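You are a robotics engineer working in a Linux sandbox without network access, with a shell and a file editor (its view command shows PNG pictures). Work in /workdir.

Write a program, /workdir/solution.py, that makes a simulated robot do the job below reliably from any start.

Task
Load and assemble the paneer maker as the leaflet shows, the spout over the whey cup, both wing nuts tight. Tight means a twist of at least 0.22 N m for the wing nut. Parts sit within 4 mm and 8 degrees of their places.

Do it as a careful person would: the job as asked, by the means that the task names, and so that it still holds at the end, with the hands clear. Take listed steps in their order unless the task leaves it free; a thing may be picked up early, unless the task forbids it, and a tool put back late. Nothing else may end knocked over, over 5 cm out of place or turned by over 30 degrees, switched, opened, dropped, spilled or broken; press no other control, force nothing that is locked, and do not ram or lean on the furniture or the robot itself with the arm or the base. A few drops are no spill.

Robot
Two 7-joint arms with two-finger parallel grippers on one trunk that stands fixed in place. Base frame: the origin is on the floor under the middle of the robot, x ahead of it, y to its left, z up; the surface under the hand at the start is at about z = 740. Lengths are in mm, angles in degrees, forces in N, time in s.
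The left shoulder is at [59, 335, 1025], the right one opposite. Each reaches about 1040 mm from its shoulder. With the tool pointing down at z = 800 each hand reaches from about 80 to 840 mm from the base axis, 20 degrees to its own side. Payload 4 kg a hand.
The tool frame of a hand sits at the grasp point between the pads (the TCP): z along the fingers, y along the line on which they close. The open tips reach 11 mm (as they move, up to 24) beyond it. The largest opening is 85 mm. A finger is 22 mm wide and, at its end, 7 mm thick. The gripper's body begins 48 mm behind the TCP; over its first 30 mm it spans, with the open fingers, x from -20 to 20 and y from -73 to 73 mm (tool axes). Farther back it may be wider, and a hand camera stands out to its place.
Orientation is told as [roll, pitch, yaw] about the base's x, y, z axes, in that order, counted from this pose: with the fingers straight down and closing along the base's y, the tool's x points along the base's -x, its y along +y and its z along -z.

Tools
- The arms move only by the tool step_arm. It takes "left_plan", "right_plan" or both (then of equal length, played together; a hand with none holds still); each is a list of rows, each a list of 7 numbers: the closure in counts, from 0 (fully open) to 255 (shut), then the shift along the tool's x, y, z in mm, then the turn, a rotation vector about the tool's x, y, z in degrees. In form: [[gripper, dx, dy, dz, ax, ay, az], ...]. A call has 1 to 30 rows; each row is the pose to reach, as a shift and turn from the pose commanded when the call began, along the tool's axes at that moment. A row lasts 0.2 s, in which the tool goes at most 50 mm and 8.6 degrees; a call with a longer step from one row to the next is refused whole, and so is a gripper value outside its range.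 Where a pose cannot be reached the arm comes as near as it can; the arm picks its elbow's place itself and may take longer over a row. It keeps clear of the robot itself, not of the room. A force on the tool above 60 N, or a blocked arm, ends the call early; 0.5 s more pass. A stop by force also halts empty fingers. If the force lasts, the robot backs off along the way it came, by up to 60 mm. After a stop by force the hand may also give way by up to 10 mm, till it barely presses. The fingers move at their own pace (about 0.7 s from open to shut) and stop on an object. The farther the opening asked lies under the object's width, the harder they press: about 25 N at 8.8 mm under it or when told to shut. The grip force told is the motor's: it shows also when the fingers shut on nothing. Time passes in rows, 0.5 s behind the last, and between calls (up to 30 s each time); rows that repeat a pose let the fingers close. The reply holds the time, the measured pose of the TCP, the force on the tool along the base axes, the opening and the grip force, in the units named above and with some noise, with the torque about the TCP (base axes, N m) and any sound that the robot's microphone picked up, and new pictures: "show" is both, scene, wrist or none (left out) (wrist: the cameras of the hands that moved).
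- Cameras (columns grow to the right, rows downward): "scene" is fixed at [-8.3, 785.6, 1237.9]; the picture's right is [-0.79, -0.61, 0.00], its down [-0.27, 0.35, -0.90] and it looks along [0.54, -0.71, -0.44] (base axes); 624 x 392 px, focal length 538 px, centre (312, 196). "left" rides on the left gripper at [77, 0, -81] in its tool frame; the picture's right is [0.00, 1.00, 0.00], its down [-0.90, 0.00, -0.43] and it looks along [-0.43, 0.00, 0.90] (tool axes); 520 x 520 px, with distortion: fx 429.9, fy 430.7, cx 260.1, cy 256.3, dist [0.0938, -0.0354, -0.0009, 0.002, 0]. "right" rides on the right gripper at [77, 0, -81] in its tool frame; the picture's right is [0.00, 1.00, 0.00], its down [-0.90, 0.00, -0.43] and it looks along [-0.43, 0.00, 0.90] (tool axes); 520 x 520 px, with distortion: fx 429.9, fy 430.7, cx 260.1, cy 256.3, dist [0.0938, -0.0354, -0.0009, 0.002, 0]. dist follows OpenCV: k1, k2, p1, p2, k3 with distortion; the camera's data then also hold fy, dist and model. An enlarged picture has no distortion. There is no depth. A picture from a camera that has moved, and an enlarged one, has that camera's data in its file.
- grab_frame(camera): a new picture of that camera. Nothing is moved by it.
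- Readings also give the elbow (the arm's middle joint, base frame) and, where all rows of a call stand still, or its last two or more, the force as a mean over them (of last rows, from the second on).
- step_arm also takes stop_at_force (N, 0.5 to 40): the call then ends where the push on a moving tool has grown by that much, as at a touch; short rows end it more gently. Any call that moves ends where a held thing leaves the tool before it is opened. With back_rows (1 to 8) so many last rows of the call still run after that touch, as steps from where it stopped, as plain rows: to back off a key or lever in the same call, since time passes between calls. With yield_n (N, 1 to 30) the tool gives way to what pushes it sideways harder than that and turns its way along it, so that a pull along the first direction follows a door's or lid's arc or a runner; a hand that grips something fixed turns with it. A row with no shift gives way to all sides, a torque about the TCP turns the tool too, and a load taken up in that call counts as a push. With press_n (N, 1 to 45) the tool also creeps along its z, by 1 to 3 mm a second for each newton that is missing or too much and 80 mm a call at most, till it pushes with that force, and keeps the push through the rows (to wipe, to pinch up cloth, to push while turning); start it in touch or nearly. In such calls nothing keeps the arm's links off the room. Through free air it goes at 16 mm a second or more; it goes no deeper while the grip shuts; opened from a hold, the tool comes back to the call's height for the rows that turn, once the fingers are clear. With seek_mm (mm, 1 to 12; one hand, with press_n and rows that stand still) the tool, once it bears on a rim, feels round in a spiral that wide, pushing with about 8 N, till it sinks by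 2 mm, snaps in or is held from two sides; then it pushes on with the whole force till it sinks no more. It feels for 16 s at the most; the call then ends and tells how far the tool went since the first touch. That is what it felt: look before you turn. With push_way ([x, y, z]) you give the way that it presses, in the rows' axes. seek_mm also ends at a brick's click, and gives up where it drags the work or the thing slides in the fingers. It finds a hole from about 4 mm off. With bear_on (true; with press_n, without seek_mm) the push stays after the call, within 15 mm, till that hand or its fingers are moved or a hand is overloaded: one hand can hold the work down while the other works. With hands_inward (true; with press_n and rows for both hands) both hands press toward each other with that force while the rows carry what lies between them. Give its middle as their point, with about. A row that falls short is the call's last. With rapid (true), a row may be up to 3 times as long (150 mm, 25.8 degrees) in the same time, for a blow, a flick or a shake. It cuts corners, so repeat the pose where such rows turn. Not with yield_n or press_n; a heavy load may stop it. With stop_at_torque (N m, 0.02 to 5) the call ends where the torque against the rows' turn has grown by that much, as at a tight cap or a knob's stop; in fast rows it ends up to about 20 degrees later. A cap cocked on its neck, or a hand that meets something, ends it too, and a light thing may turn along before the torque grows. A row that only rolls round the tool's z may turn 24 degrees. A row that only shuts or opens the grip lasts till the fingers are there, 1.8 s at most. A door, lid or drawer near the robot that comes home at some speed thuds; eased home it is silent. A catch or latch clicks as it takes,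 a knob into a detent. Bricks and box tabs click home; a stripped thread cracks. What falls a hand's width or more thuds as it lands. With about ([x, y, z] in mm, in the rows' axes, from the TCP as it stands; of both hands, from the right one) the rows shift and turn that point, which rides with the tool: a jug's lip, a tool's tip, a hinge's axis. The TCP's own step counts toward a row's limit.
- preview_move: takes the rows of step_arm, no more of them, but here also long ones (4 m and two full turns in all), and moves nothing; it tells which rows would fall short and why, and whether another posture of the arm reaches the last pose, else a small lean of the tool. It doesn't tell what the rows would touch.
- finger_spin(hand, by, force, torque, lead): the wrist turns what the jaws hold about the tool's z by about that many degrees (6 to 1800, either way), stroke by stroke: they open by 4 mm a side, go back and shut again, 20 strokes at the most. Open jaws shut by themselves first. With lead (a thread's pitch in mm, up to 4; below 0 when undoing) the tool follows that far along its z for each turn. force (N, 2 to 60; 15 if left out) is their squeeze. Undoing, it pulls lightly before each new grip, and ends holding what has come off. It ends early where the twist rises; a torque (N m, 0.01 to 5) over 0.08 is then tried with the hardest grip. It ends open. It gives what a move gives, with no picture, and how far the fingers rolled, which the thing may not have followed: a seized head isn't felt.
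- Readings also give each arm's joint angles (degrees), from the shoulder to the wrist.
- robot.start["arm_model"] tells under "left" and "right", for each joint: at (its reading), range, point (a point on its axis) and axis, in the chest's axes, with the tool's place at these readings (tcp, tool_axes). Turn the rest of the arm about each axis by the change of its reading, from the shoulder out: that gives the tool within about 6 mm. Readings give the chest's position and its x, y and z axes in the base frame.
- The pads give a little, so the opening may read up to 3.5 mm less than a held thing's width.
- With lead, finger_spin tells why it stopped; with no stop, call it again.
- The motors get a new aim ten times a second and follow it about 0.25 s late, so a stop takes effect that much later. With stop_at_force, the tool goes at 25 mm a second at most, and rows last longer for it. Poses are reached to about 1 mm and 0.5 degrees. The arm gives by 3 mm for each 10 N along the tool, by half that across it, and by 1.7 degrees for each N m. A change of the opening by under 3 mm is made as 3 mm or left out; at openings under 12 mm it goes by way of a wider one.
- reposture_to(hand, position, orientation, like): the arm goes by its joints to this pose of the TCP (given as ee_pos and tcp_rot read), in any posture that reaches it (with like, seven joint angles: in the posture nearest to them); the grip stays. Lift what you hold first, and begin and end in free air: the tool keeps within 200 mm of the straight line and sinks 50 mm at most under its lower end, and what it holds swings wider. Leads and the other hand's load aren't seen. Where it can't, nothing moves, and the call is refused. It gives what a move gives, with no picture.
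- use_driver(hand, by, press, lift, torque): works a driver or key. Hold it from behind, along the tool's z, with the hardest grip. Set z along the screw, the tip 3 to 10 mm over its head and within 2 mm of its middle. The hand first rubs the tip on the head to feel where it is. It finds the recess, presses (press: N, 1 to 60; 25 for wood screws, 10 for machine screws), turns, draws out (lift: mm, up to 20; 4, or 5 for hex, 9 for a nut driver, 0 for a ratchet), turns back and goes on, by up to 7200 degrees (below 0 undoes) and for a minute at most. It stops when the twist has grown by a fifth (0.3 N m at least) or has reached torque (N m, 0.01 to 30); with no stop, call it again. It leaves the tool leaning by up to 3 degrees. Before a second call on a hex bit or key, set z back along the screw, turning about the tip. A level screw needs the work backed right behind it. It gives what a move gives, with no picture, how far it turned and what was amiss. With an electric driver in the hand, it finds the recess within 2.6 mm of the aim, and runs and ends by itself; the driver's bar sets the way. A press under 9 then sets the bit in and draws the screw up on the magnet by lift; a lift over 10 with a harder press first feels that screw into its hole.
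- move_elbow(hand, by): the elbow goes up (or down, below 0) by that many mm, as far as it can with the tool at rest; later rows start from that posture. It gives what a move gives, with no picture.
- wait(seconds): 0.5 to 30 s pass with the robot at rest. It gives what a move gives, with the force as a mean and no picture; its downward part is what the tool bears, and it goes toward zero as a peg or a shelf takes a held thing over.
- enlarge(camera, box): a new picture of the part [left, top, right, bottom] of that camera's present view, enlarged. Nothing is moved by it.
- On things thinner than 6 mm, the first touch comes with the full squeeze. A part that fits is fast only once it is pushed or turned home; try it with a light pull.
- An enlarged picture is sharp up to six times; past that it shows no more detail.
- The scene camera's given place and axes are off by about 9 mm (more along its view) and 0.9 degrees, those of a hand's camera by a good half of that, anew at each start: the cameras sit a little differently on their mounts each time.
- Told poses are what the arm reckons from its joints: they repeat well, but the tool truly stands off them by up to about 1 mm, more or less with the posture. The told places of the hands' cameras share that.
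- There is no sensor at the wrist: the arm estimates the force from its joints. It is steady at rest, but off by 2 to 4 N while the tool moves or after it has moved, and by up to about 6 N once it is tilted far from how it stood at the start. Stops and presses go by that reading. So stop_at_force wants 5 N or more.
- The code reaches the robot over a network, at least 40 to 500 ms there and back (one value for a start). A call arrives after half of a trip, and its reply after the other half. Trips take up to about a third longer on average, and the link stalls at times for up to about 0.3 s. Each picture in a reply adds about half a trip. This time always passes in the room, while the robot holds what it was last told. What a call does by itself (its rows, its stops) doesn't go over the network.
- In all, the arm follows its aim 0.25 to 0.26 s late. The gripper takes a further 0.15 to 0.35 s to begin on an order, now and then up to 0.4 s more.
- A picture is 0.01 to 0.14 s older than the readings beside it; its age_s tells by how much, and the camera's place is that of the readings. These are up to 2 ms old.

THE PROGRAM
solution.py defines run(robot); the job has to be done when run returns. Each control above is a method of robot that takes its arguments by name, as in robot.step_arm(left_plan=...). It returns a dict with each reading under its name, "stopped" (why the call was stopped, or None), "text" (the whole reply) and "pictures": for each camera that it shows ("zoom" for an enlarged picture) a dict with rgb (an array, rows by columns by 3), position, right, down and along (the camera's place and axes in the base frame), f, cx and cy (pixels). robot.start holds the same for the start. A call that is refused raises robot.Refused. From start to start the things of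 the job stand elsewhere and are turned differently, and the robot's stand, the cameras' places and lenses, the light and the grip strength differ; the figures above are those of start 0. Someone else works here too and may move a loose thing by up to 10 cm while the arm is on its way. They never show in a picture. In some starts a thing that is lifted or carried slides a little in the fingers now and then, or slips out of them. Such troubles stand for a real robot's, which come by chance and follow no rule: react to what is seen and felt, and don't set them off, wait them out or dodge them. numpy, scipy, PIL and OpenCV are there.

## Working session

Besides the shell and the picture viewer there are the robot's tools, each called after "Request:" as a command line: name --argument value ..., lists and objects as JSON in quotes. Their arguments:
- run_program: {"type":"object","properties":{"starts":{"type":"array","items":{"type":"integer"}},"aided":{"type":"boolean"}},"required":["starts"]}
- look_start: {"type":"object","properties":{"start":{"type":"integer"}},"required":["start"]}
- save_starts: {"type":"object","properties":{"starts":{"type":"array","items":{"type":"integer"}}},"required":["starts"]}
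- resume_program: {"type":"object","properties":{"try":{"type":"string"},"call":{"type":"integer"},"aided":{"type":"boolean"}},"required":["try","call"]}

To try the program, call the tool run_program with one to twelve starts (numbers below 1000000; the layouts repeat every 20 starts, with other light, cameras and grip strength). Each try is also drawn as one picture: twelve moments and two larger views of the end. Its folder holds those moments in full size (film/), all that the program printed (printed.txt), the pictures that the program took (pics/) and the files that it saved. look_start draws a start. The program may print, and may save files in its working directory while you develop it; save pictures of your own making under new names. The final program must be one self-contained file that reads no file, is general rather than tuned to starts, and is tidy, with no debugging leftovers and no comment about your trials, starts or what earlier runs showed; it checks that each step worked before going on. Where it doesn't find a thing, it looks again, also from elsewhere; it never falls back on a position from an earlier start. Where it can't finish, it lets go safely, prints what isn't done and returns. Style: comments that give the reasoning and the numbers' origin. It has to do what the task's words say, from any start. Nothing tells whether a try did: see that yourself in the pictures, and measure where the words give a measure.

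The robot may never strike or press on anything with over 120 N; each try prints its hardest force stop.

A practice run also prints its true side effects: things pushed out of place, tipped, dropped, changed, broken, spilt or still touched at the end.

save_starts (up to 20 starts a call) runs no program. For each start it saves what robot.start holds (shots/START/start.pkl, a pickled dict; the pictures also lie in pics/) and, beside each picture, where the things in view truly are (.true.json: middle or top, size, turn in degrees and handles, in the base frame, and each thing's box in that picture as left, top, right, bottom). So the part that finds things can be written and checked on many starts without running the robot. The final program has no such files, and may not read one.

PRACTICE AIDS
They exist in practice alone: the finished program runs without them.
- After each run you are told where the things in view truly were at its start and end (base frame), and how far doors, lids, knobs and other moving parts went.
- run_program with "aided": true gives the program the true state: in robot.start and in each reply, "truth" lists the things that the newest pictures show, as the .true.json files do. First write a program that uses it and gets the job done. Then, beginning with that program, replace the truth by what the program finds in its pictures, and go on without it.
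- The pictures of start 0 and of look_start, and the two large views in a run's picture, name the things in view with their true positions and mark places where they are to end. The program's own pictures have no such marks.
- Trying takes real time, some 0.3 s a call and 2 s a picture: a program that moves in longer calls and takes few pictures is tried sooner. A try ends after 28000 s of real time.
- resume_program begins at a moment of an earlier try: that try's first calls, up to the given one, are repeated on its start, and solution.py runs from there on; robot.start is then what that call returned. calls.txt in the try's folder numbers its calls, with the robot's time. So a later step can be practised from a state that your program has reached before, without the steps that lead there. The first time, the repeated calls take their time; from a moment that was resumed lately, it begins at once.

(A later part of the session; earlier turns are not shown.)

```bash
cd /workdir && wc -l src/*.py && cat tmp/calls.sh && tmp/calls.sh 043_start226 168 176 | cut -c1-400
```

```text
   102 src/00_head.py
   239 src/05_shapes.py
    93 src/07_parts.py
   186 src/10_view.py
   139 src/15_search.py
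   225 src/20_arm.py
   146 src/30_calib.py
   178 src/40_bench.py
   179 src/50_plan.py
   293 src/60_worker.py
    87 src/65_nuts.py
   347 src/70_job.py
  2214 total
#!/bin/bash
# calls.sh run from to
awk -v a=$2 -v b=$3 '$2>=a && $2<=b' runs/$1/calls_full.txt | grep -v enlarge | sed -E "s/^## //; s/step_arm \{'[a-z]+_plan': \(([0-9]+), \[([0-9]+).0, .*, ([-0-9]+)\.[0-9]+\]\)[^}]*\}/r\1 g\2 \3/; s/=> t: [0-9.]+ \| ee_pos://; s/\| (tcp_rot|mean force|joint angles|stops so far)[^|]*//g; s/wrist_force/F/; s/ft_torque/T/; s/gripper_width/w/; s/gripper_force/g/; s/[,:]//g; s/ \| / /g" | cut -c1-${4:-130}
168 r1 g65 0  [650.7 77.1 883.3] F [-0.3 -1.6 -1.8] T [0.2 -0.19 0.07] w 64.1 g 0.0 
169 r6 g65 32  [661.2 58.8 815.8] F [-1.0 -0.8 -0.4] T [0.04 -0.41 0.0] w 64.1 g 0.1 
171 r15 g65 -0  [667.4 62.6 774.4] F [0.2 -1.1 0.1] T [0.0 -0.08 0.01] w 64.1 g 0.0 
172 r1 g116 0  [667.3 62.6 774.1] F [0.0 -1.6 0.9] T [0.05 -0.12 0.09] w 45.6 g 19.4 
173 r6 g116 0  [667.3 62.7 779.6] F [0.9 -1.6 0.0] T [0.19 0.03 -0.01] w 48.7 g 6.1 stopped in row 1 (right hand) the held thing l
174 r21 g116 -30  [711.1 -129.3 851.5] F [-0.4 -1.6 -0.3] T [0.1 -0.15 -0.01] w 47.3 g 2.1 
176 r13 g116 -43  [694.5 -140.6 857.1] F [-0.5 -1.1 -2.5] T [0.38 -0.26 -0.23] w 47.3 g 1.8 
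```

```bash
cd /workdir && cat src/60_worker.py
```

```text
# ---------------------------------------------------------------- an arm at work

TOUCH = 7.0               # N; the force reading wanders by up to 4 N while the arm moves
TRAVEL_HEIGHT = 890.0     # the TCP crosses the table no lower, so that a held hoop clears a standing one


@functools.cache
def sight_lines(distance):
    """Directions to look in, and for each the tool poses that look at the origin that way."""
    directions = [-pose[:3, 2] for pose in leaning((0, 1), (20, 8), (36, 12), (52, 12))]
    return np.array(directions), np.array([[aimed_at(np.zeros(3), direction, distance, roll)
                                            for roll in range(0, 360, 30)] for direction in directions])


def level_axes(tool):
    """The level directions along the pads, toward the camera, and across them."""
    return level(heading(tool[:3, 1]) + np.array([90, 0]))


def descent(seat, height, place):
    """The poses from a height down to a seat. Under its thread a post leaves a bore only 0.6 mm of play,
    which is about as much as the arm strays, so there the way winds slowly round."""
    poses = [shift(0, 0, height) @ seat] * 2
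    while height > 0:
        narrow = place.on_post and abs(place.entry - THREAD - height) < 4
        height = max(0, height - (0.35 if narrow else 1.8))
        poses.append(shift(height * EZ + 0.6 * narrow * level(60.0 * len(poses))) @ seat)
    return poses


class Worker(Arm):
    """An arm that minds what stands on the table, and moves parts."""

    def __init__(self, robot, side, bench):
        super().__init__(robot, side, bench.wall)
        self.bench = bench
        self.held = None      # the part in the jaws, with its pose in the tool frame
        self.grip = None      # how it is held
        self.missed = []      # the grasps that have failed since the last good one
        self.chance = np.random.default_rng(0)

    # -------- getting about

    @property
    def parking(self):
        """High before the shoulder or farther out, so that the other arm has the base to itself."""
        out = max([SHOULDER[1], *(self.sign * board.middle[1] + 100 for board in self.bench.boards)])
        return shift(310, self.sign * out, 1100) @ turn(180 * EZ) @ FINGERS_DOWN

    def load(self, pose):
        """What the hand holds at this pose, as a list."""
        return [Thing(self.held.shape, pose @ self.held.pose, self.held.score)] if self.held else []

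    def look(self, things=(), margin=0.0):
        view = super().look(things, margin)
        view.screens += self.load(view.tool)
        return view

    def room(self, pose):
        opening, things = round(self.opening), self.bench.things()
        return min(thing.gap(things) for thing in (Thing(fingers(opening), pose), Thing(hand_body(opening), pose),
                                                   self.forearm(pose), *self.load(pose)))

    def easy_pose(self, near, height):
        """An upright pose in the middle of the joints' ranges, toward a point but never outward."""
        out = self.sign * min(self.sign * heading(near - self.shoulder), 0)
        return shift(*(self.shoulder + 420 * level(out))[:2], height) @ turn((out + 180) * EZ) @ FINGERS_DOWN

    def raised(self, pose, height, slant=0.0):
        """The pose lifted to a height, at a slant away from the base, then drawn to the middle of the joints'
        ranges as far as it needs."""
        away = level(heading(carry(pose, -100 * EZ) - self.bench.base.middle))
        pose = shift(max(0, height - pose[2, 3]) * (EZ + slant * away)) @ pose
        poses = [pose] + between(pose, self.easy_pose(carry(pose, -WRIST_TO_TCP * EZ), pose[2, 3]), 10, 4)
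        return poses[np.argmax(self.leeway(poses) > -1)]

    def route(self, end):
        """Poses that lead up, across and down to the end, at the least height that is clear; else None."""
        start, step = self.aim, 30 if self.held else 40
        tight = min(self.room(start), self.room(end), 5) - 1.5      # going up or down, no worse than at the ends
        lowest = min(start[2, 3], end[2, 3])
        if length((end - start)[:2, 3]) > 60:
            lowest = max(lowest, TRAVEL_HEIGHT)
        heights = np.arange(lowest, max(lowest, 1140) + 1, 35)
        detours = [], [self.easy_pose(end[:3, 3], 1100)]
        for margin, slant, detour, height in itertools.product((12, 4), (0, 0.35), detours, heights):
            corners = [start, self.raised(start, height, slant), *detour, self.raised(end, height, slant), end]
            legs = [self.way(a, b, step) for a, b in itertools.pairwise(corners)]
            if None in legs:
                continue
            across = [corners[1]] + sum(legs[1:-1], [])
            if (all(self.room(pose) > margin for pose in across[::-4] + across)
                    and all(self.room(pose) > tight for pose in legs[0] + legs[-1])):
                # The arm follows a row late, so each corner is given twice to keep it from being cut.
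                return [pose for leg, a in zip(legs, corners) if not np.allclose(a, leg[-1]) for pose in leg + leg[-1:]]
        return None

    def untangle(self):
        """The arm picks its own posture and can work itself into a corner; high up, it takes the planned one."""
        self.move(self.raised(self.aim, CLEAR_HEIGHT + 50), 30)
        if self.room(self.pose) >= FAR:
            self.reposture(self.easy_pose(self.pose[:3, 3], CLEAR_HEIGHT + 50))

    def travel(self, end):
        for again in (False, True):
            if again or abs(self.joints[2]) > 75:
                self.untangle()
            poses = self.route(end)
            arrived = poses is not None and self.play(poses)
            self.check_hold()
            if arrived:
                return
            trace("stuck", dict(note=(poses is None, self.stopped, self.joints)))
        raise Setback("the arm cannot get there")

    def park(self):
        if length((self.pose - self.parking)[:3, 3]) > 20:
            self.travel(self.parking)

    def tour(self, thing, distance=230):
        """Stop at two places from which the camera sees a thing, at least 33 degrees apart."""
        directions, poses = (np.concatenate(pair) for pair in zip(sight_lines(distance), sight_lines(distance + 90)))
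        poses = shift(thing.middle) @ poses
        hidden = np.zeros(len(directions))
        points = thing.skin[::len(thing.shape.skin) // 60 + 1]
        for index, direction in enumerate(directions):
            hidden[index] = np.any([other.blocks(points, thing.middle - distance * direction)
                                    for other in self.bench.blockers(thing)], 0).mean()
        # A little chance makes a second look differ from the first.
        costs = 4 * hidden + 0.8 * (np.arange(len(hidden)) >= len(hidden) / 2) + 0.4 * self.chance.random(len(hidden))
        costs = (costs + 1 + directions[:, 2])[:, None] + self.strain(poses.reshape(-1, 4, 4)).reshape(len(poses), -1) / 2
        for _ in range(2):
            turning = np.linalg.norm(poses[..., :3, :3] - self.pose[:3, :3], axis=(2, 3)) / 2
            for index in zip(*np.unravel_index(np.argsort(costs + turning, None), costs.shape)):
                if costs[index] == np.inf:
                    raise Setback("there is no place to look from")
                if self.room(poses[index]) > 18:
                    break
            self.travel(poses[index])
            if not self.held:
                self.set_opening(FULL_OPENING)      # out of the picture
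            yield
            costs[directions @ directions[index[0]] > np.cos(np.radians(33))] = np.inf

    # -------- taking and putting

    @property
    def empty(self):
        """Free jaws read 0.3 N at most; those shut on nothing read a force, but no opening."""
        return self.squeeze < 0.45 or self.opening < 1.5

    def reluctance(self, grasp):
        """A cost for a grasp that is much like one that has failed."""
        return 4 * sum(length((grasp - old)[:3, 3]) < 12 and length(turn_vector(inverse(grasp) @ old)) < 15
                       for old in self.missed)

    def check_hold(self):
        """A part that has left the jaws is noted as lying somewhere under them."""
        if self.held and self.empty:
            part, = self.load(self.pose)
            self.held = None
            raise Lost(f"the {part.shape.name} is not in the fingers", part)

    def feel_to(self, poses):
        """Go slowly through the poses till something is in the way. Returns how much of the way is left."""
        self.play(poses, stop_at_force=TOUCH)
        self.check_hold()
        return length((poses[-1] - self.pose)[:3, 3]) if self.stopped else 0.0

    def pick(self, part, plan):
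        bench, grip = self.bench, plan.grip
        self.missed.append(plan.grasp)
        self.set_opening(max(grip.width + 2 * plan.sweep, 13))     # under 12 mm the jaws go by way of a wider opening
        self.travel(plan.grasp @ shift(0, 0, -BACK_OFF))
        view = self.look([part], 10)
        seen = fit(part, [view], bench.blockers(part), 2.5, (2, 2, 0.1, 1, 1, 2))
        trace("pregrasp", locals())
        if seen.score < 0.35 * part.score:
            raise Setback(f"the {part.shape.name} is no longer where it was")
        grasp = shift((seen.middle - part.middle) / 2) @ plan.grasp      # both looks count alike
        close = grasp @ shift(0, 0, -6)
        left = self.feel_to(between(self.aim, close, 4) + between(close, grasp, 1.5))
        if left > 2.5:
            self.move(grasp @ shift(0, 0, -BACK_OFF), 10)
            raise Setback(f"the fingers met something {left:.0f} mm short of the {part.shape.name}")
        if left:
            self.move(shift(0, 0, 0.8) @ self.aim, 2)
        self.set_opening(grip.ask)
        if grip.soft and self.squeeze < 1.6:      # cakes differ; 3 mm is the jaws' least step
            self.set_opening(grip.ask - 3.1)
        trace("grip", locals())
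        if self.empty or not (grip.soft or -6 < self.opening - grip.width < 3):
            width = self.opening
            self.set_opening(max(width, grip.width) + 10)
            self.move(grasp @ shift(0, 0, -BACK_OFF), 10)
            raise Setback(f"the jaws closed to {width:.0f} mm, which is not the {part.shape.name}")
        bench.loose.remove(part)
        self.grip, self.missed = grip, []
        self.held = Thing(part.shape, inverse(self.pose) @ grasp @ inverse(plan.style), part.score)
        self.held.pose[1, 3] = inverse(plan.style)[1, 3]       # the jaws have centred it
        self.move(shift(0, 0, BACK_OFF) @ self.aim, 8)
        self.check_hold()

    def drag(self, part, plan):
        """Slide a part along, with the shut fingertips pressed on its top."""
        way = (plan.release - plan.grasp)[:3, 3]
        self.missed.append(plan.grasp)
        self.set_opening(0)
        self.travel(shift(0, 0, 15) @ plan.grasp)
        self.feel_to(between(self.aim, plan.grasp, 2))
        end = shift(way + unit(way)) @ self.aim      # arm and fingers give by a millimetre
        self.play([self.aim] * 4 + between(self.aim, end, 1.5), press_n=TOUCH, push_way=(-self.aim[2, :3]).tolist())
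        self.move(shift(0, 0, 25) @ self.aim, 6)
        self.aim = self.pose      # the press has changed the commanded height
        part.pose = shift(way) @ part.pose

    def measure_hold(self, view):
        """See how the part sits in the jaws. It can slide along the pads and swing between them."""
        held, grip = self.held, self.grip
        squashed = np.diag([1, self.opening / grip.width if grip.soft else 1, 1, 1]) @ held.pose
        pinch = (tip_reach(self.opening) - 3) * EZ
        view = copy.copy(view)
        view.screens = view.screens[:1]      # the fingers alone

        def fitted(sunk, swung, reach, spread):
            pose = shift(0, 0, -sunk) @ view.tool @ turned_about(pinch, swung * EY) @ squashed
            return fit(Thing(held.shape, pose), [view], [], reach, spread, view.tool[:3, :3])

        # One picture tells little about the distance, so the depth in the jaws is kept unless the part has moved.
        seen = fitted(0, 0, 2, (0.6, 0.25, 0.08, 0.4, 1, 0.6))
        if seen.score < 0.7 * held.score or length(seen.middle - carry(view.tool @ squashed, held.shape.middle)) > 1:
            other = best_of(fitted(sunk, swung, 3.5, (3, 1, 3, 2, 8, 3)) for sunk in (0, 3, 6, 10) for swung in (0, 15, -15))
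            if other.score > 1.15 * seen.score + 0.03:
                seen = other
        trace("hold", locals())
        if seen.score > GLIMPSED:
            held.pose = inverse(view.tool) @ seen.pose @ inverse(squashed) @ held.pose

    def hover(self, place, release):
        """The poses over a place to look from; aside of it if the held part would hide the guides.
        A post is first looked at from as nearly above as can be, where its height does not matter."""
        above = shift(0, 0, place.entry + LOOK_HEIGHT) @ release
        tops = [guide.skin[guide.shape.skin[:, 2] > guide.shape.skin[:, 2].max() - 1] for guide in self.bench.guides(place)]
        poses = [shift(aside @ level_axes(release)) @ above
                 for aside in sorted(itertools.product(range(-80, 81, 10), repeat=2), key=length) if tops]

        def serves(pose):
            screens = *self.load(pose), Thing(fingers(round(self.opening)), pose)
            hidden = min(np.any([~in_frame(pose, top), *(screen.blocks(top, (pose @ MOUNT)[:3, 3]) for screen in screens)], 0).mean()
                         for top in tops)
            return hidden < (0.1 if place.on_post else 0.6) and self.leeway(pose)[0] > -3 and self.room(pose) > 5

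        def slant(pose):
            return min(angle_between((pose @ MOUNT)[:3, 3] - top.mean(0), EZ) for top in tops)

        return [next(filter(serves, some), above) for some in ([sorted(poses, key=slant)] if place.on_post else []) + [poses]]

    def lined_up(self, place, goal):
        """The tool pose, nearest to the present one, that has the held part at the goal."""
        now = self.pose @ self.held.pose
        if place.spins is ALL_ROUND:
            wanted = turn(swing(now[:3, 2], goal[:3, 2])) @ now
            wanted[:3, 3] = goal[:3, 3]
        else:
            wanted = max(goal @ place.spins, key=lambda pose: (pose * now)[:3, :3].sum())
        return wanted @ inverse(self.held.pose)

    def lower(self, release, place):
        """Lower the held part to its seat. Returns False, back at the height to look from, if it will not go."""
        entry = place.entry
        above = shift(0, 0, entry + 4) @ release
        arrived = self.play(between(self.aim, shift(0, 0, 8) @ above, 10, 3) + [above] * 2)
        self.check_hold()
        if not arrived:
            return False
        # A part that catches is tried a little aside, first along the pads, where its hold is least sure.
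        for nudge in [(0, 0), (-1, 0), (1, 0), (0, 1), (0, -1), (-1, -1), (-1, 1), (1, 1), (1, -1), (2, 0), (-2, 0)]:
            seat = shift(0.8 * np.array(nudge) @ level_axes(release) + 0.3 * EZ) @ release
            left = self.feel_to(descent(seat, self.aim[2, 3] + 2.5 * any(nudge) - seat[2, 3], place))
            trace("lower", locals())
            if left <= 2.5 or self.grip.soft:      # curd is never pushed twice
                return True
        self.move(shift(0, 0, entry + LOOK_HEIGHT) @ release, 6)
        self.check_hold()
        return False

    def let_go(self, rise):
        """Open the jaws and draw the hand up."""
        self.held = None
        self.set_opening(max(self.grip.width, self.opening, 10) + 2 * RELEASE)
        self.move(shift(0, 0, rise) @ self.aim, 8)
```

```bash
cd /workdir && cat src/20_arm.py && cat src/50_plan.py
```

```text
# ---------------------------------------------------------------- the arms

UPPER_ARM, FOREARM, WRIST_TO_TCP = 420.8, 314.3, 309.5    # from the told arm model
SHOULDER = np.array([60.0, 330.0, 1025.0])                # the left one
JOINT_AXES = np.array([-EZ, EY, EZ, EY, EZ, EY, EZ])
LINKS = [shift(0, 0, link) for link in (0, 0, UPPER_ARM, 0, FOREARM, 0, 0)]
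FOREARM_SHAPE = Shape(Tube(46, -FOREARM, 0))
ELBOW_GIRTH = 75.0                                        # how far its housing stands out
# Balls round the wrist, the camera and the palm: their middles in the tool frame, and their radii.
BULGES, GIRTHS = np.array([(0, 0, -WRIST_TO_TCP, 1), (45, 0, -125, 1), (0, 0, -73, 1)]), np.array([55, 78, 80])
# Joint ranges to plan in: inside the told ones, off the stretched elbow and wrist, and off the trunk.
JOINT_LOW = np.array([-150, -60, -90, 16, -125, 14, -160])
JOINT_HIGH = np.array([62, 110, 90, 140, 125, 110, 160])
FULL_OPENING = 85.2


def between(start, end, step, step_angle=7.5, extra_roll=0.0):
    """Poses on the straight way; the tool's z swings the short way while it rolls evenly."""
    lean = swing(start[:3, 2], end[:3, 2])
    rest = inverse(turn(lean) @ start) @ end
    roll = heading(rest[:2, 0]) + extra_roll
    way = end[:3, 3] - start[:3, 3]
    count = int(np.ceil(max(length(way) / step, np.hypot(length(lean), roll) / step_angle, 1)))
    poses = []
    for part in np.arange(1, count + 1) / count:
        pose = turn(lean * part) @ start @ turn(roll * part * EZ)
        pose[:3, 3] = start[:3, 3] + way * part
        poses.append(pose)
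    return poses


def joint_frames(joints):
    """The left arm's frames from shoulder to wrist, and its joints' axes."""
    frames = np.array(list(itertools.accumulate((turn(angle * axis) @ link for angle, axis, link
                                                 in zip(joints, JOINT_AXES, LINKS)), np.matmul, initial=shift(SHOULDER))))
    return frames, np.einsum("nij,nj->ni", frames[:-1, :3, :3], JOINT_AXES)


class Arm:
    """One arm with its gripper and camera."""

    def __init__(self, robot, side, wall):
        self.robot, self.side, self.wall = robot, side, wall
        self.sign = 1 if side == "left" else -1
        self.mirror = np.diag([1.0, self.sign, 1.0, 1.0])      # the right arm is the left one's mirror image
        self.shoulder = SHOULDER * [1, self.sign, 1]
        self.camera = Camera()
        self.zero_errors = np.zeros(7)      # of the joints' readings
        self.correction = np.eye(4)         # what these make of a told pose in the present posture
        self.closure, self.aim = 0.0, np.eye(4)
        self.read(robot.start)
        self.aim = self.pose

    def read(self, reply):
        self.stopped = reply.get("stopped")
        self.joints = np.array(reply[self.side + "_joint angles"], float)
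        before, self.correction = self.correction, shift_and_turn(self.zero_errors @ self.joint_motions())
        self.aim = self.correction @ inverse(before) @ self.aim
        pose = shift(reply[self.side + "_ee_pos"])
        pose[:3, :3] = Rotation.from_euler("xyz", reply[self.side + "_tcp_rot"], degrees=True).as_matrix()
        self.pose = self.correction @ pose @ FINGERS_DOWN
        self.opening = reply[self.side + "_gripper_width"]
        self.squeeze = reply[self.side + "_gripper_force"]
        self.force = np.array(reply[self.side + "_wrist_force"], float)
        self.torque = np.array(reply[self.side + "_ft_torque"], float)
        return reply

    def joint_motions(self):
        """How a degree of each joint moves the hand, as a shift and a turn about the base's origin."""
        frames, axes = joint_frames(self.joints)
        points, axes = carry(self.mirror, frames[:-1, :3, 3]), self.sign * carry(self.mirror, axes)
        return np.hstack([np.radians(np.cross(points, axes)), axes])

    def trim_aim(self):
        """Rows count from the commanded pose, which is not told. The tool comes to rest some 0.3 mm off it,
        anew each time, so the aim is reckoned along and only drawn gently toward the readings."""
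        rest = inverse(self.aim) @ self.pose
        self.aim = self.aim @ shift(0.2 * rest[:3, 3]) @ turn(0.4 * turn_vector(rest))

    def posture(self, poses):
        """Joint angles for these tool poses with the elbow straight up (third joint at zero)."""
        poses = self.mirror @ np.reshape(poses, (-1, 4, 4)) @ self.mirror
        wrist = poses[:, :3, 3] - WRIST_TO_TCP * poses[:, :3, 2] - SHOULDER
        around = np.arctan2(wrist[:, 1], wrist[:, 0])
        bend = ((wrist ** 2).sum(1) - UPPER_ARM ** 2 - FOREARM ** 2) / (2 * UPPER_ARM * FOREARM)
        elbow = np.arccos(np.clip(bend, -1, 1))
        lift = (np.arctan2(np.hypot(wrist[:, 0], wrist[:, 1]), wrist[:, 2])
                - np.arctan2(FOREARM * np.sin(elbow), UPPER_ARM + FOREARM * np.cos(elbow)))
        forearm = Rotation.from_euler("ZY", np.column_stack([around, lift + elbow])).as_matrix()
        hand = forearm.transpose(0, 2, 1) @ poses[:, :3, :3] * [-1, -1, 1]
        return np.degrees(np.column_stack([
            -around, lift, np.zeros(len(poses)), elbow, np.arctan2(hand[:, 1, 2], hand[:, 0, 2]),
            np.arccos(np.clip(hand[:, 2, 2], -1, 1)), np.arctan2(hand[:, 2, 1], -hand[:, 2, 0])]))

    def leeway(self, poses):
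        """How many degrees the joints stay inside their ranges at these poses; 2 mm from the wall count as one."""
        joints = self.posture(poses)
        bulges = (np.reshape(poses, (-1, 4, 4))[:, :3] @ BULGES.T).transpose(0, 2, 1)
        return np.minimum(np.minimum(joints - JOINT_LOW, JOINT_HIGH - joints).min(1),
                          (self.wall.distance(bulges) - GIRTHS).min(1) / 2)

    def elbows(self, poses):
        """Where the elbow will be at each pose. The robot gets there by the least change of its joints,
        which swings the elbow far aside when the hand rolls."""
        joints, places = self.joints.copy(), []
        for wanted in self.mirror @ np.array(poses) @ self.mirror @ shift(0, 0, -WRIST_TO_TCP) @ turn(180 * EZ):
            for _ in range(2):
                frames, axes = joint_frames(joints)
                rates = np.hstack([np.radians(np.cross(axes, (frames[-1] - frames[:-1])[:, :3, 3])), axes])
                miss = np.r_[(wanted - frames[-1])[:3, 3], turn_vector(wanted @ inverse(frames[-1]))]
                joints += rates @ np.linalg.solve(rates.T @ rates + 0.01 * np.eye(6), miss)
            places.append(frames[3, :3, 3])
        return carry(self.mirror, places)

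    def free_rows(self, poses):
        """How many of the poses leave the elbow clear of the wall. If none does, the elbow is raised first."""
        for _ in range(4):
            now, *gaps = self.wall.distance(self.elbows([self.aim, *poses]))
            count = np.argmin([gap > min(ELBOW_GIRTH, now - 1) for gap in gaps] + [False])
            if count:
                return count
            trace("elbow", dict(note=(now, self.joints)))
            with contextlib.suppress(self.robot.Refused):
                self.read(self.robot.move_elbow(hand=self.side, by=100))
        raise Setback("the elbow would touch the wall")

    def strain(self, poses):
        """A cost for each pose: an upright hand and joints far from their ends are best."""
        leeway = self.leeway(poses)
        tilt = np.degrees(np.arccos(np.clip(-poses[..., 2, 2], -1, 1)))
        cost = 2.5 * ramp(leeway, 20, 0) + (tilt / 40) ** 2 + (self.posture(poses)[:, 6] / 300) ** 2
        return np.where(leeway > 0, cost, np.inf)

    def forearm(self, pose):
        around, lift, _, elbow = self.posture(pose)[0, :4]
        return Thing(FOREARM_SHAPE, shift(carry(pose, -WRIST_TO_TCP * EZ))
                     @ turn(-self.sign * around * EZ) @ turn((lift + elbow) * EY))

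    def way(self, start, end, step):
        """The straight way, rolling round the side that the last joint allows; None if there is none."""
        for extra_roll in (0, -360, 360):
            poses = between(start, end, step, extra_roll=extra_roll)
            if self.leeway(poses).min() > -4 and np.abs(np.diff(self.posture([start] + poses), axis=0)).max() < 60:
                return poses
        return None

    def send(self, rows, **options):
        """One call of step_arm, with rows of shift and turn."""
        plan = np.column_stack([np.full(len(rows), self.closure), rows]).round(3).tolist()
        try:
            reply = self.read(self.robot.step_arm(**{self.side + "_plan": plan}, **options))
        except self.robot.Refused as why:
            raise Setback(f"the robot refused a move: {why}") from None
        self.aim = self.aim @ shift_and_turn(rows[-1])
        if not self.stopped and ("out of reach" in reply["text"] or length((self.aim - self.pose)[:3, 3]) > 5):
            self.stopped = "it fell short"
        if self.stopped:
            self.aim = self.pose
        self.trim_aim()

    def play(self, poses, **options):
        """Go through the poses. Returns False if the robot stopped on the way."""
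        while poses:
            count = self.free_rows(poses[:23])     # 23 rows stay under a half turn
            steps, poses = inverse(self.aim) @ np.array(poses[:count]), poses[count:]
            self.send(np.hstack([steps[:, :3, 3], turn_vector(steps)]), **options)
            if self.stopped:
                return False
        return True

    def move(self, pose, step, **options):
        return self.play(between(self.aim, pose, step), **options)

    def roll(self, angle, step, **options):
        """Turn about the tool's z alone. Returns the torque that is then felt against a clockwise turn."""
        angles = spaced(0, angle or 1e-3, step)[1:]
        while len(angles):
            count = self.free_rows([self.aim @ turn(angle * EZ) for angle in angles])
            self.send(np.outer(angles[:count], [0, 0, 0, 0, 0, 1]), **options)
            angles = [] if self.stopped else angles[count:] - angles[count - 1]
        return -self.torque @ self.pose[:3, 2]

    def set_opening(self, width):
        closure = float(np.clip(round(255 * (1 - width / FULL_OPENING)), 0, 255))
        if closure != self.closure:
            self.closure = closure
            self.send(np.zeros((1, 6)))

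    def reposture(self, pose):
        """Go by the joints to the elbow-up posture at this pose. Returns False if the robot finds no way."""
        angles = Rotation.from_matrix((pose @ FINGERS_DOWN)[:3, :3]).as_euler("xyz", degrees=True)
        try:
            self.read(self.robot.reposture_to(hand=self.side, position=pose[:3, 3].tolist(),
                                              orientation=angles.tolist(), like=self.posture(pose)[0].tolist()))
        except self.robot.Refused:
            return False
        self.aim = self.pose if self.stopped else self.correction @ pose
        return not self.stopped

    def picture(self, middle, half):
        """A square cut of the camera's view. Always an enlarged picture, as these have no distortion."""
        middle = np.clip(middle, half, FRAME - half)
        box = [int(round(v)) for v in (*(middle - half), *(middle + half))]
        picture = self.robot.enlarge(camera=self.side, box=box)["pictures"]["zoom"]
        view = View(picture, self.camera, self.opening, self.correction)
        self.pose = view.tool      # newer than the last move's reading
        self.trim_aim()
        return view

    def look(self, things=(), margin=0.0):
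        """A picture of the whole view, or of some things with a margin (mm) round them."""
        if not things:
            return self.picture(np.zeros(2), FRAME // 2)
        camera = self.pose @ self.camera.mount @ self.camera.error
        local = carry(inverse(camera), np.vstack([thing.skin for thing in things]))
        scale = FOCAL / np.maximum(local[:, 2:], 1.0)
        low, high = (FRAME / 2 + end(scale * (local[:, :2] + out), 0) for end, out in ((np.min, -margin), (np.max, margin)))
        return self.picture(np.round((low + high) / 2),
                            int(np.clip(max(high - low) / 2, FRAME / 12, FRAME / 2)))      # sharp up to six times

    def look_in_quarters(self):
        """The whole view as four overlapping pictures, for things of a fingernail's size."""
        return [self.picture(np.array(corner), int(0.29 * FRAME)) for corner in itertools.product((0, FRAME), repeat=2)]


# ---------------------------------------------------------------- how to take hold

class Grip:
    """How a kind of part is held. width: across the jaws. top: the height of the gripped faces' upper end.
    bites: how far the tips reach down these faces, the best first. spots: where on the part, with a cost.
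    asides: where along the pads. press: by how much less than the width the jaws are asked to shut;
    from 9 mm on they use their full force."""

    def __init__(self, width, top, bites, spots=((0, np.eye(4)),), most_lean=150, asides=(0, 7, -7), press=11, soft=False):
        self.width, self.top, self.bites, self.spots = width, top, bites, spots
        self.most_lean, self.asides, self.soft, self.ask = most_lean, asides, soft, max(0, width - press)

    def styles(self):
        """(cost, tool pose in the part's frame), cheapest first. The hand may lean about the line on which
        the jaws close; a thin part is then taken near the pads' lower corner."""
        styles = []
        for (cost, spot), (rank, bite), lean, aside in itertools.product(
                self.spots, enumerate(self.bites), LEANS[np.abs(LEANS) <= self.most_lean], self.asides):
            beyond = max(bite / 2, 4 * (abs(lean) > 50))      # from the side, the tips must pass the part's middle
            pose = (spot @ shift(0, 0, self.top - bite / 2) @ turn(lean * EY) @ FINGERS_DOWN
                    @ shift(aside, 0, beyond - tip_reach(self.width)))
            styles.append((cost + 0.8 * rank + abs(aside) / 12 + min((lean / 25) ** 2, abs(lean) / 21), pose))
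        return sorted(styles, key=lambda style: style[0])


LEANS = np.r_[-150:-30:15, -30:30:10, 30:151:15]
GRIPS = {
    CUP: Grip(41, 24.5, (14, 10)),
    # The dish is wider than the jaws open, so they pinch its wall, away from the spout.
    DISH: Grip(3.6, 15.5, (10, 7.5), [(0, turn(a * EZ) @ shift(0, 43.8, 0) @ flip)
                                      for a in range(-150, 151, 15) for flip in EITHER_WAY], most_lean=20),
    DISC: Grip(53.6, 8, (6.5, 5, 3.5)),
    # Curd gives about 0.6 N for each millimetre and is spoilt from 7 N, so 5 mm hold it and do it no harm.
    CAKE: Grip(51.6, 15.5, (11.5, 10, 8), press=5, soft=True),
    HOOP: Grip(62, 62, (20, 12)),
    FOLLOWER: Grip(50, 36, (12, 8)),
    BAR: Grip(32, 14, (12, 9.5, 7), [(abs(x) / 25, shift(x, 0, 0)) for x in (0, 20, -20, 40, -40)], most_lean=60),
    SEAT: Grip(26, 8, (6.5, 5, 3.5)),
    SPRING: Grip(18, 30, (16, 12)),
    WASHER: Grip(23, 5, (3.8, 2.8)),
    NUT: Grip(39.6, 19.7, (13.5, 11, 8.5), [(0, turn(90 * EZ))])}      # by the ends of its wings
# Grips that only serve to lay a part elsewhere, the surest first. A lying nut tips onto one wing, which leaves a
# finger no room, so it is taken by its ends: best so deep that a pad sits squarely between the wings, else
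# by its hub's rim. A bar that stands on its edge is taken by its broad faces.
NUT_ENDS = [(0, shift(0, 0, 8.5) @ turn(90 * EX) @ flip) for flip in EITHER_WAY]
SIDE_GRIPS = {NUT: [Grip(17, HUB_RADIUS, (13, 12), NUT_ENDS, most_lean=20, asides=(0,), press=4),
                    Grip(16.5, HUB_RADIUS, (12, 9, 5), NUT_ENDS, most_lean=60, press=8)],
              BAR: [Grip(14, 16, (20,), [(0, shift(0, 0, 7) @ turn(90 * EX))], most_lean=30)]}
# Ways to come at a part: a cost, how far each finger stands off, and how askew the jaws are. They right the part.
APPROACHES = (0, 6.0, [0]), (1.5, 3.0, [0]), (3, 4.0, [6, -6])
ROUGH_APPROACHES = *APPROACHES, (5, 5.0, [14, -14]), (7, 6.0, [24, -24])

BACK_OFF = 42.0       # the hand waits and looks so far short of a grasp
LOOK_HEIGHT = 22.0    # from so far above its entry, a held part no longer hides the post under it
RELEASE = 1.5         # each finger opens so far to let go


def crowding(worker, pose, part, width, sweep):
    """A cost for how near the hand comes to other things while it holds a part; infinite where it touches."""
    bench = worker.bench
    slack = 2.0 * (part is worker.held)      # the plan's margins are there to be used once the part is in hand
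    tips = Thing(fingers(width, sweep), pose)
    under = tips.gap(bench.firm)
    if under + slack < 0.4:
        return np.inf
    beside = tips.gap([other for other in bench.loose if other is not part])
    above = min(thing.gap(bench.things(part)) for thing in (Thing(hand_body(width + 2 * sweep), pose), worker.forearm(pose)))
    if beside < 1 or above + slack < 4:
        return np.inf
    return 2 * (ramp(under, 0.4, -1.6) + ramp(beside, 10, 1) + ramp(above, 14, 2))


def easiest(worker, poses, passes, more_cost, limit):
    """(cost, pose) for the cheapest of these tool poses, if under the limit. The hand has to reach the
    poses that it passes on its way to each, too."""
    strain = np.max([worker.strain(some) for some in (poses, *passes)], 0)
    best = np.inf, None
    for index in np.argsort(strain):
        if strain[index] + 0.1 >= min(best[0], limit):
            break
        cost = strain[index] + more_cost(poses[index])
        if cost < min(best[0], limit):
            best = cost, poses[index]
    return best


def plan_release(worker, part, grip, style, place, limit=np.inf):
    """(cost, tool pose) for setting a part down at a place when it is held in this style."""
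    goal = worker.bench.goal(place)
    poses = goal @ place.spins @ style

    def more_cost(pose):      # the flatter the camera looks, the less it tells about where the place is
        slant = angle_between((pose @ MOUNT - goal)[:3, 3], EZ)
        return 3 * ramp(slant, 45, 90) * place.on_base + crowding(worker, pose, part, grip.width, RELEASE)

    return easiest(worker, poses, [shift(0, 0, place.entry + LOOK_HEIGHT) @ poses], more_cost, limit)


def right_way_up(part):
    """The part, told with its z upward if both of its ends are alike."""
    if part.shape.either_end_up and part.pose[2, 2] < 0:
        part.pose = part.pose @ turned_about(part.shape.middle, 180 * EX)
    return part


Plan = collections.namedtuple("Plan", "cost worker place grip style grasp sweep release")


def plan_transfer(worker, part, grip, place):
    """The cheapest way for a hand to take a part to a place in one grip; None if there is none.
    With no place, any way to get hold of the part will do."""
    kind = part.shape
    # Heights from different pictures disagree by a millimetre, so plan with the part right on its support.
    sink = np.clip(part.gap(worker.bench.firm), -3, 3)
    twins = shift(0, 0, -sink) @ part.pose @ kind.twins
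    if kind.either_end_up and tilt_of(part.pose) > 60:
        twins = np.vstack([twins, twins @ turned_about(kind.middle, 180 * EX)])
    pinch = (tip_reach(grip.width) - 3) * EZ
    best, limit = None, np.inf
    for cost, style in grip.styles:
        for penalty, sweep, skews in APPROACHES if place else ROUGH_APPROACHES:
            poses = np.vstack([twins @ style @ turned_about(pinch, skew * EX) for skew in skews])
            poses = poses[poses[:, 2, 2] < -0.45]
            if cost + penalty >= limit or not len(poses):
                continue
            taking, grasp = easiest(worker, poses, [poses @ shift(0, 0, -BACK_OFF), shift(0, 0, BACK_OFF) @ poses],
                                    lambda pose: penalty + worker.reluctance(pose) + crowding(worker, pose, part, grip.width, sweep),
                                    limit - cost)
            if grasp is not None:
                putting, release = plan_release(worker, part, grip, style, place, limit - cost - taking) if place else (0, grasp)
                if release is not None:
                    best = Plan(cost + taking + putting, worker, place, grip, style, shift(0, 0, sink) @ grasp, sweep, release)
                    limit = best.cost - 0.3      # only a clearly better way is worth more search
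                break
    return best


def way_out(bench, part, place):
    """A level way along which a part can slide to its place, or else into the open; None if there is none."""
    others = bench.things(part)

    def gap_at(way):
        return Thing(part.shape, shift(way + 3 * EZ) @ part.pose).gap(others)      # lifted off what it lies on

    def free(way):
        return (bench.on_table(part.middle + way - 18 * EX)
                and min(map(gap_at, spaced(0 * way, way, 4))) > min(gap_at(0 * way), 0) - 1)

    def hemmed_in(way):      # the share of the room that the hand needs which is taken, and a little for the way
        return (np.min([other.distance(funnel + way) for other in others], 0) < 1).mean() + length(way) / 1000

    home = (bench.goal(place) - part.pose)[:3, 3]
    if abs(home[2]) < 2.5 and length(home) < 25 and free(home):
        return home * [1, 1, 0]
    funnel = np.vstack([(part.shape.radius + out) * level(range(0, 360, 10)) + (*part.middle[:2], part.skin[:, 2].min() + up)
                        for out, up in ((2, 5), (12, 5), (22, 30), (50, 70), (50, 125))])
    ways = sorted(np.vstack([far * level(range(0, 360, 15)) for far in (10, 20, 35, 50)]), key=hemmed_in)
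    way = next(filter(free, ways), None)
    return way if way is not None and hemmed_in(way) < hemmed_in(0 * way) else None


def plan_drag(worker, part, way):
    """The cheapest way for a hand to press on a part's top and slide it so far; None if there is none."""
    top = min(part.skin, key=lambda point: length((point - part.middle)[:2]) - 4 * point[2])
    poses = shift(top) @ np.array([lean @ spin for lean in leaning((0, 1), (15, 8), (30, 12), (45, 12)) for spin in ALL_ROUND[::3]])
    poses = poses @ FINGERS_DOWN @ shift(0, 0, -tip_reach(0))
    cost, start = easiest(worker, poses, [shift(way) @ poses, shift(0, 0, 25) @ poses],
                          lambda pose: worker.reluctance(pose) + max(crowding(worker, shift(step) @ pose, part, 0, 0.0)
                                                                     for step in spaced(0 * way, way, 12)), np.inf)
    return None if start is None else Plan(cost, worker, None, None, None, start, 0.0, shift(way) @ start)


def as_it_lies(part):
    """The pose of a part that keeps its tilt, rests over the origin and has its top toward the robot."""
    pose = turn((180 - heading(part.pose[:, 2])) * EZ) @ shift(-part.middle) @ part.pose
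    return shift(0, 0, -carry(pose, part.shape.skin)[:, 2].min()) @ pose
```

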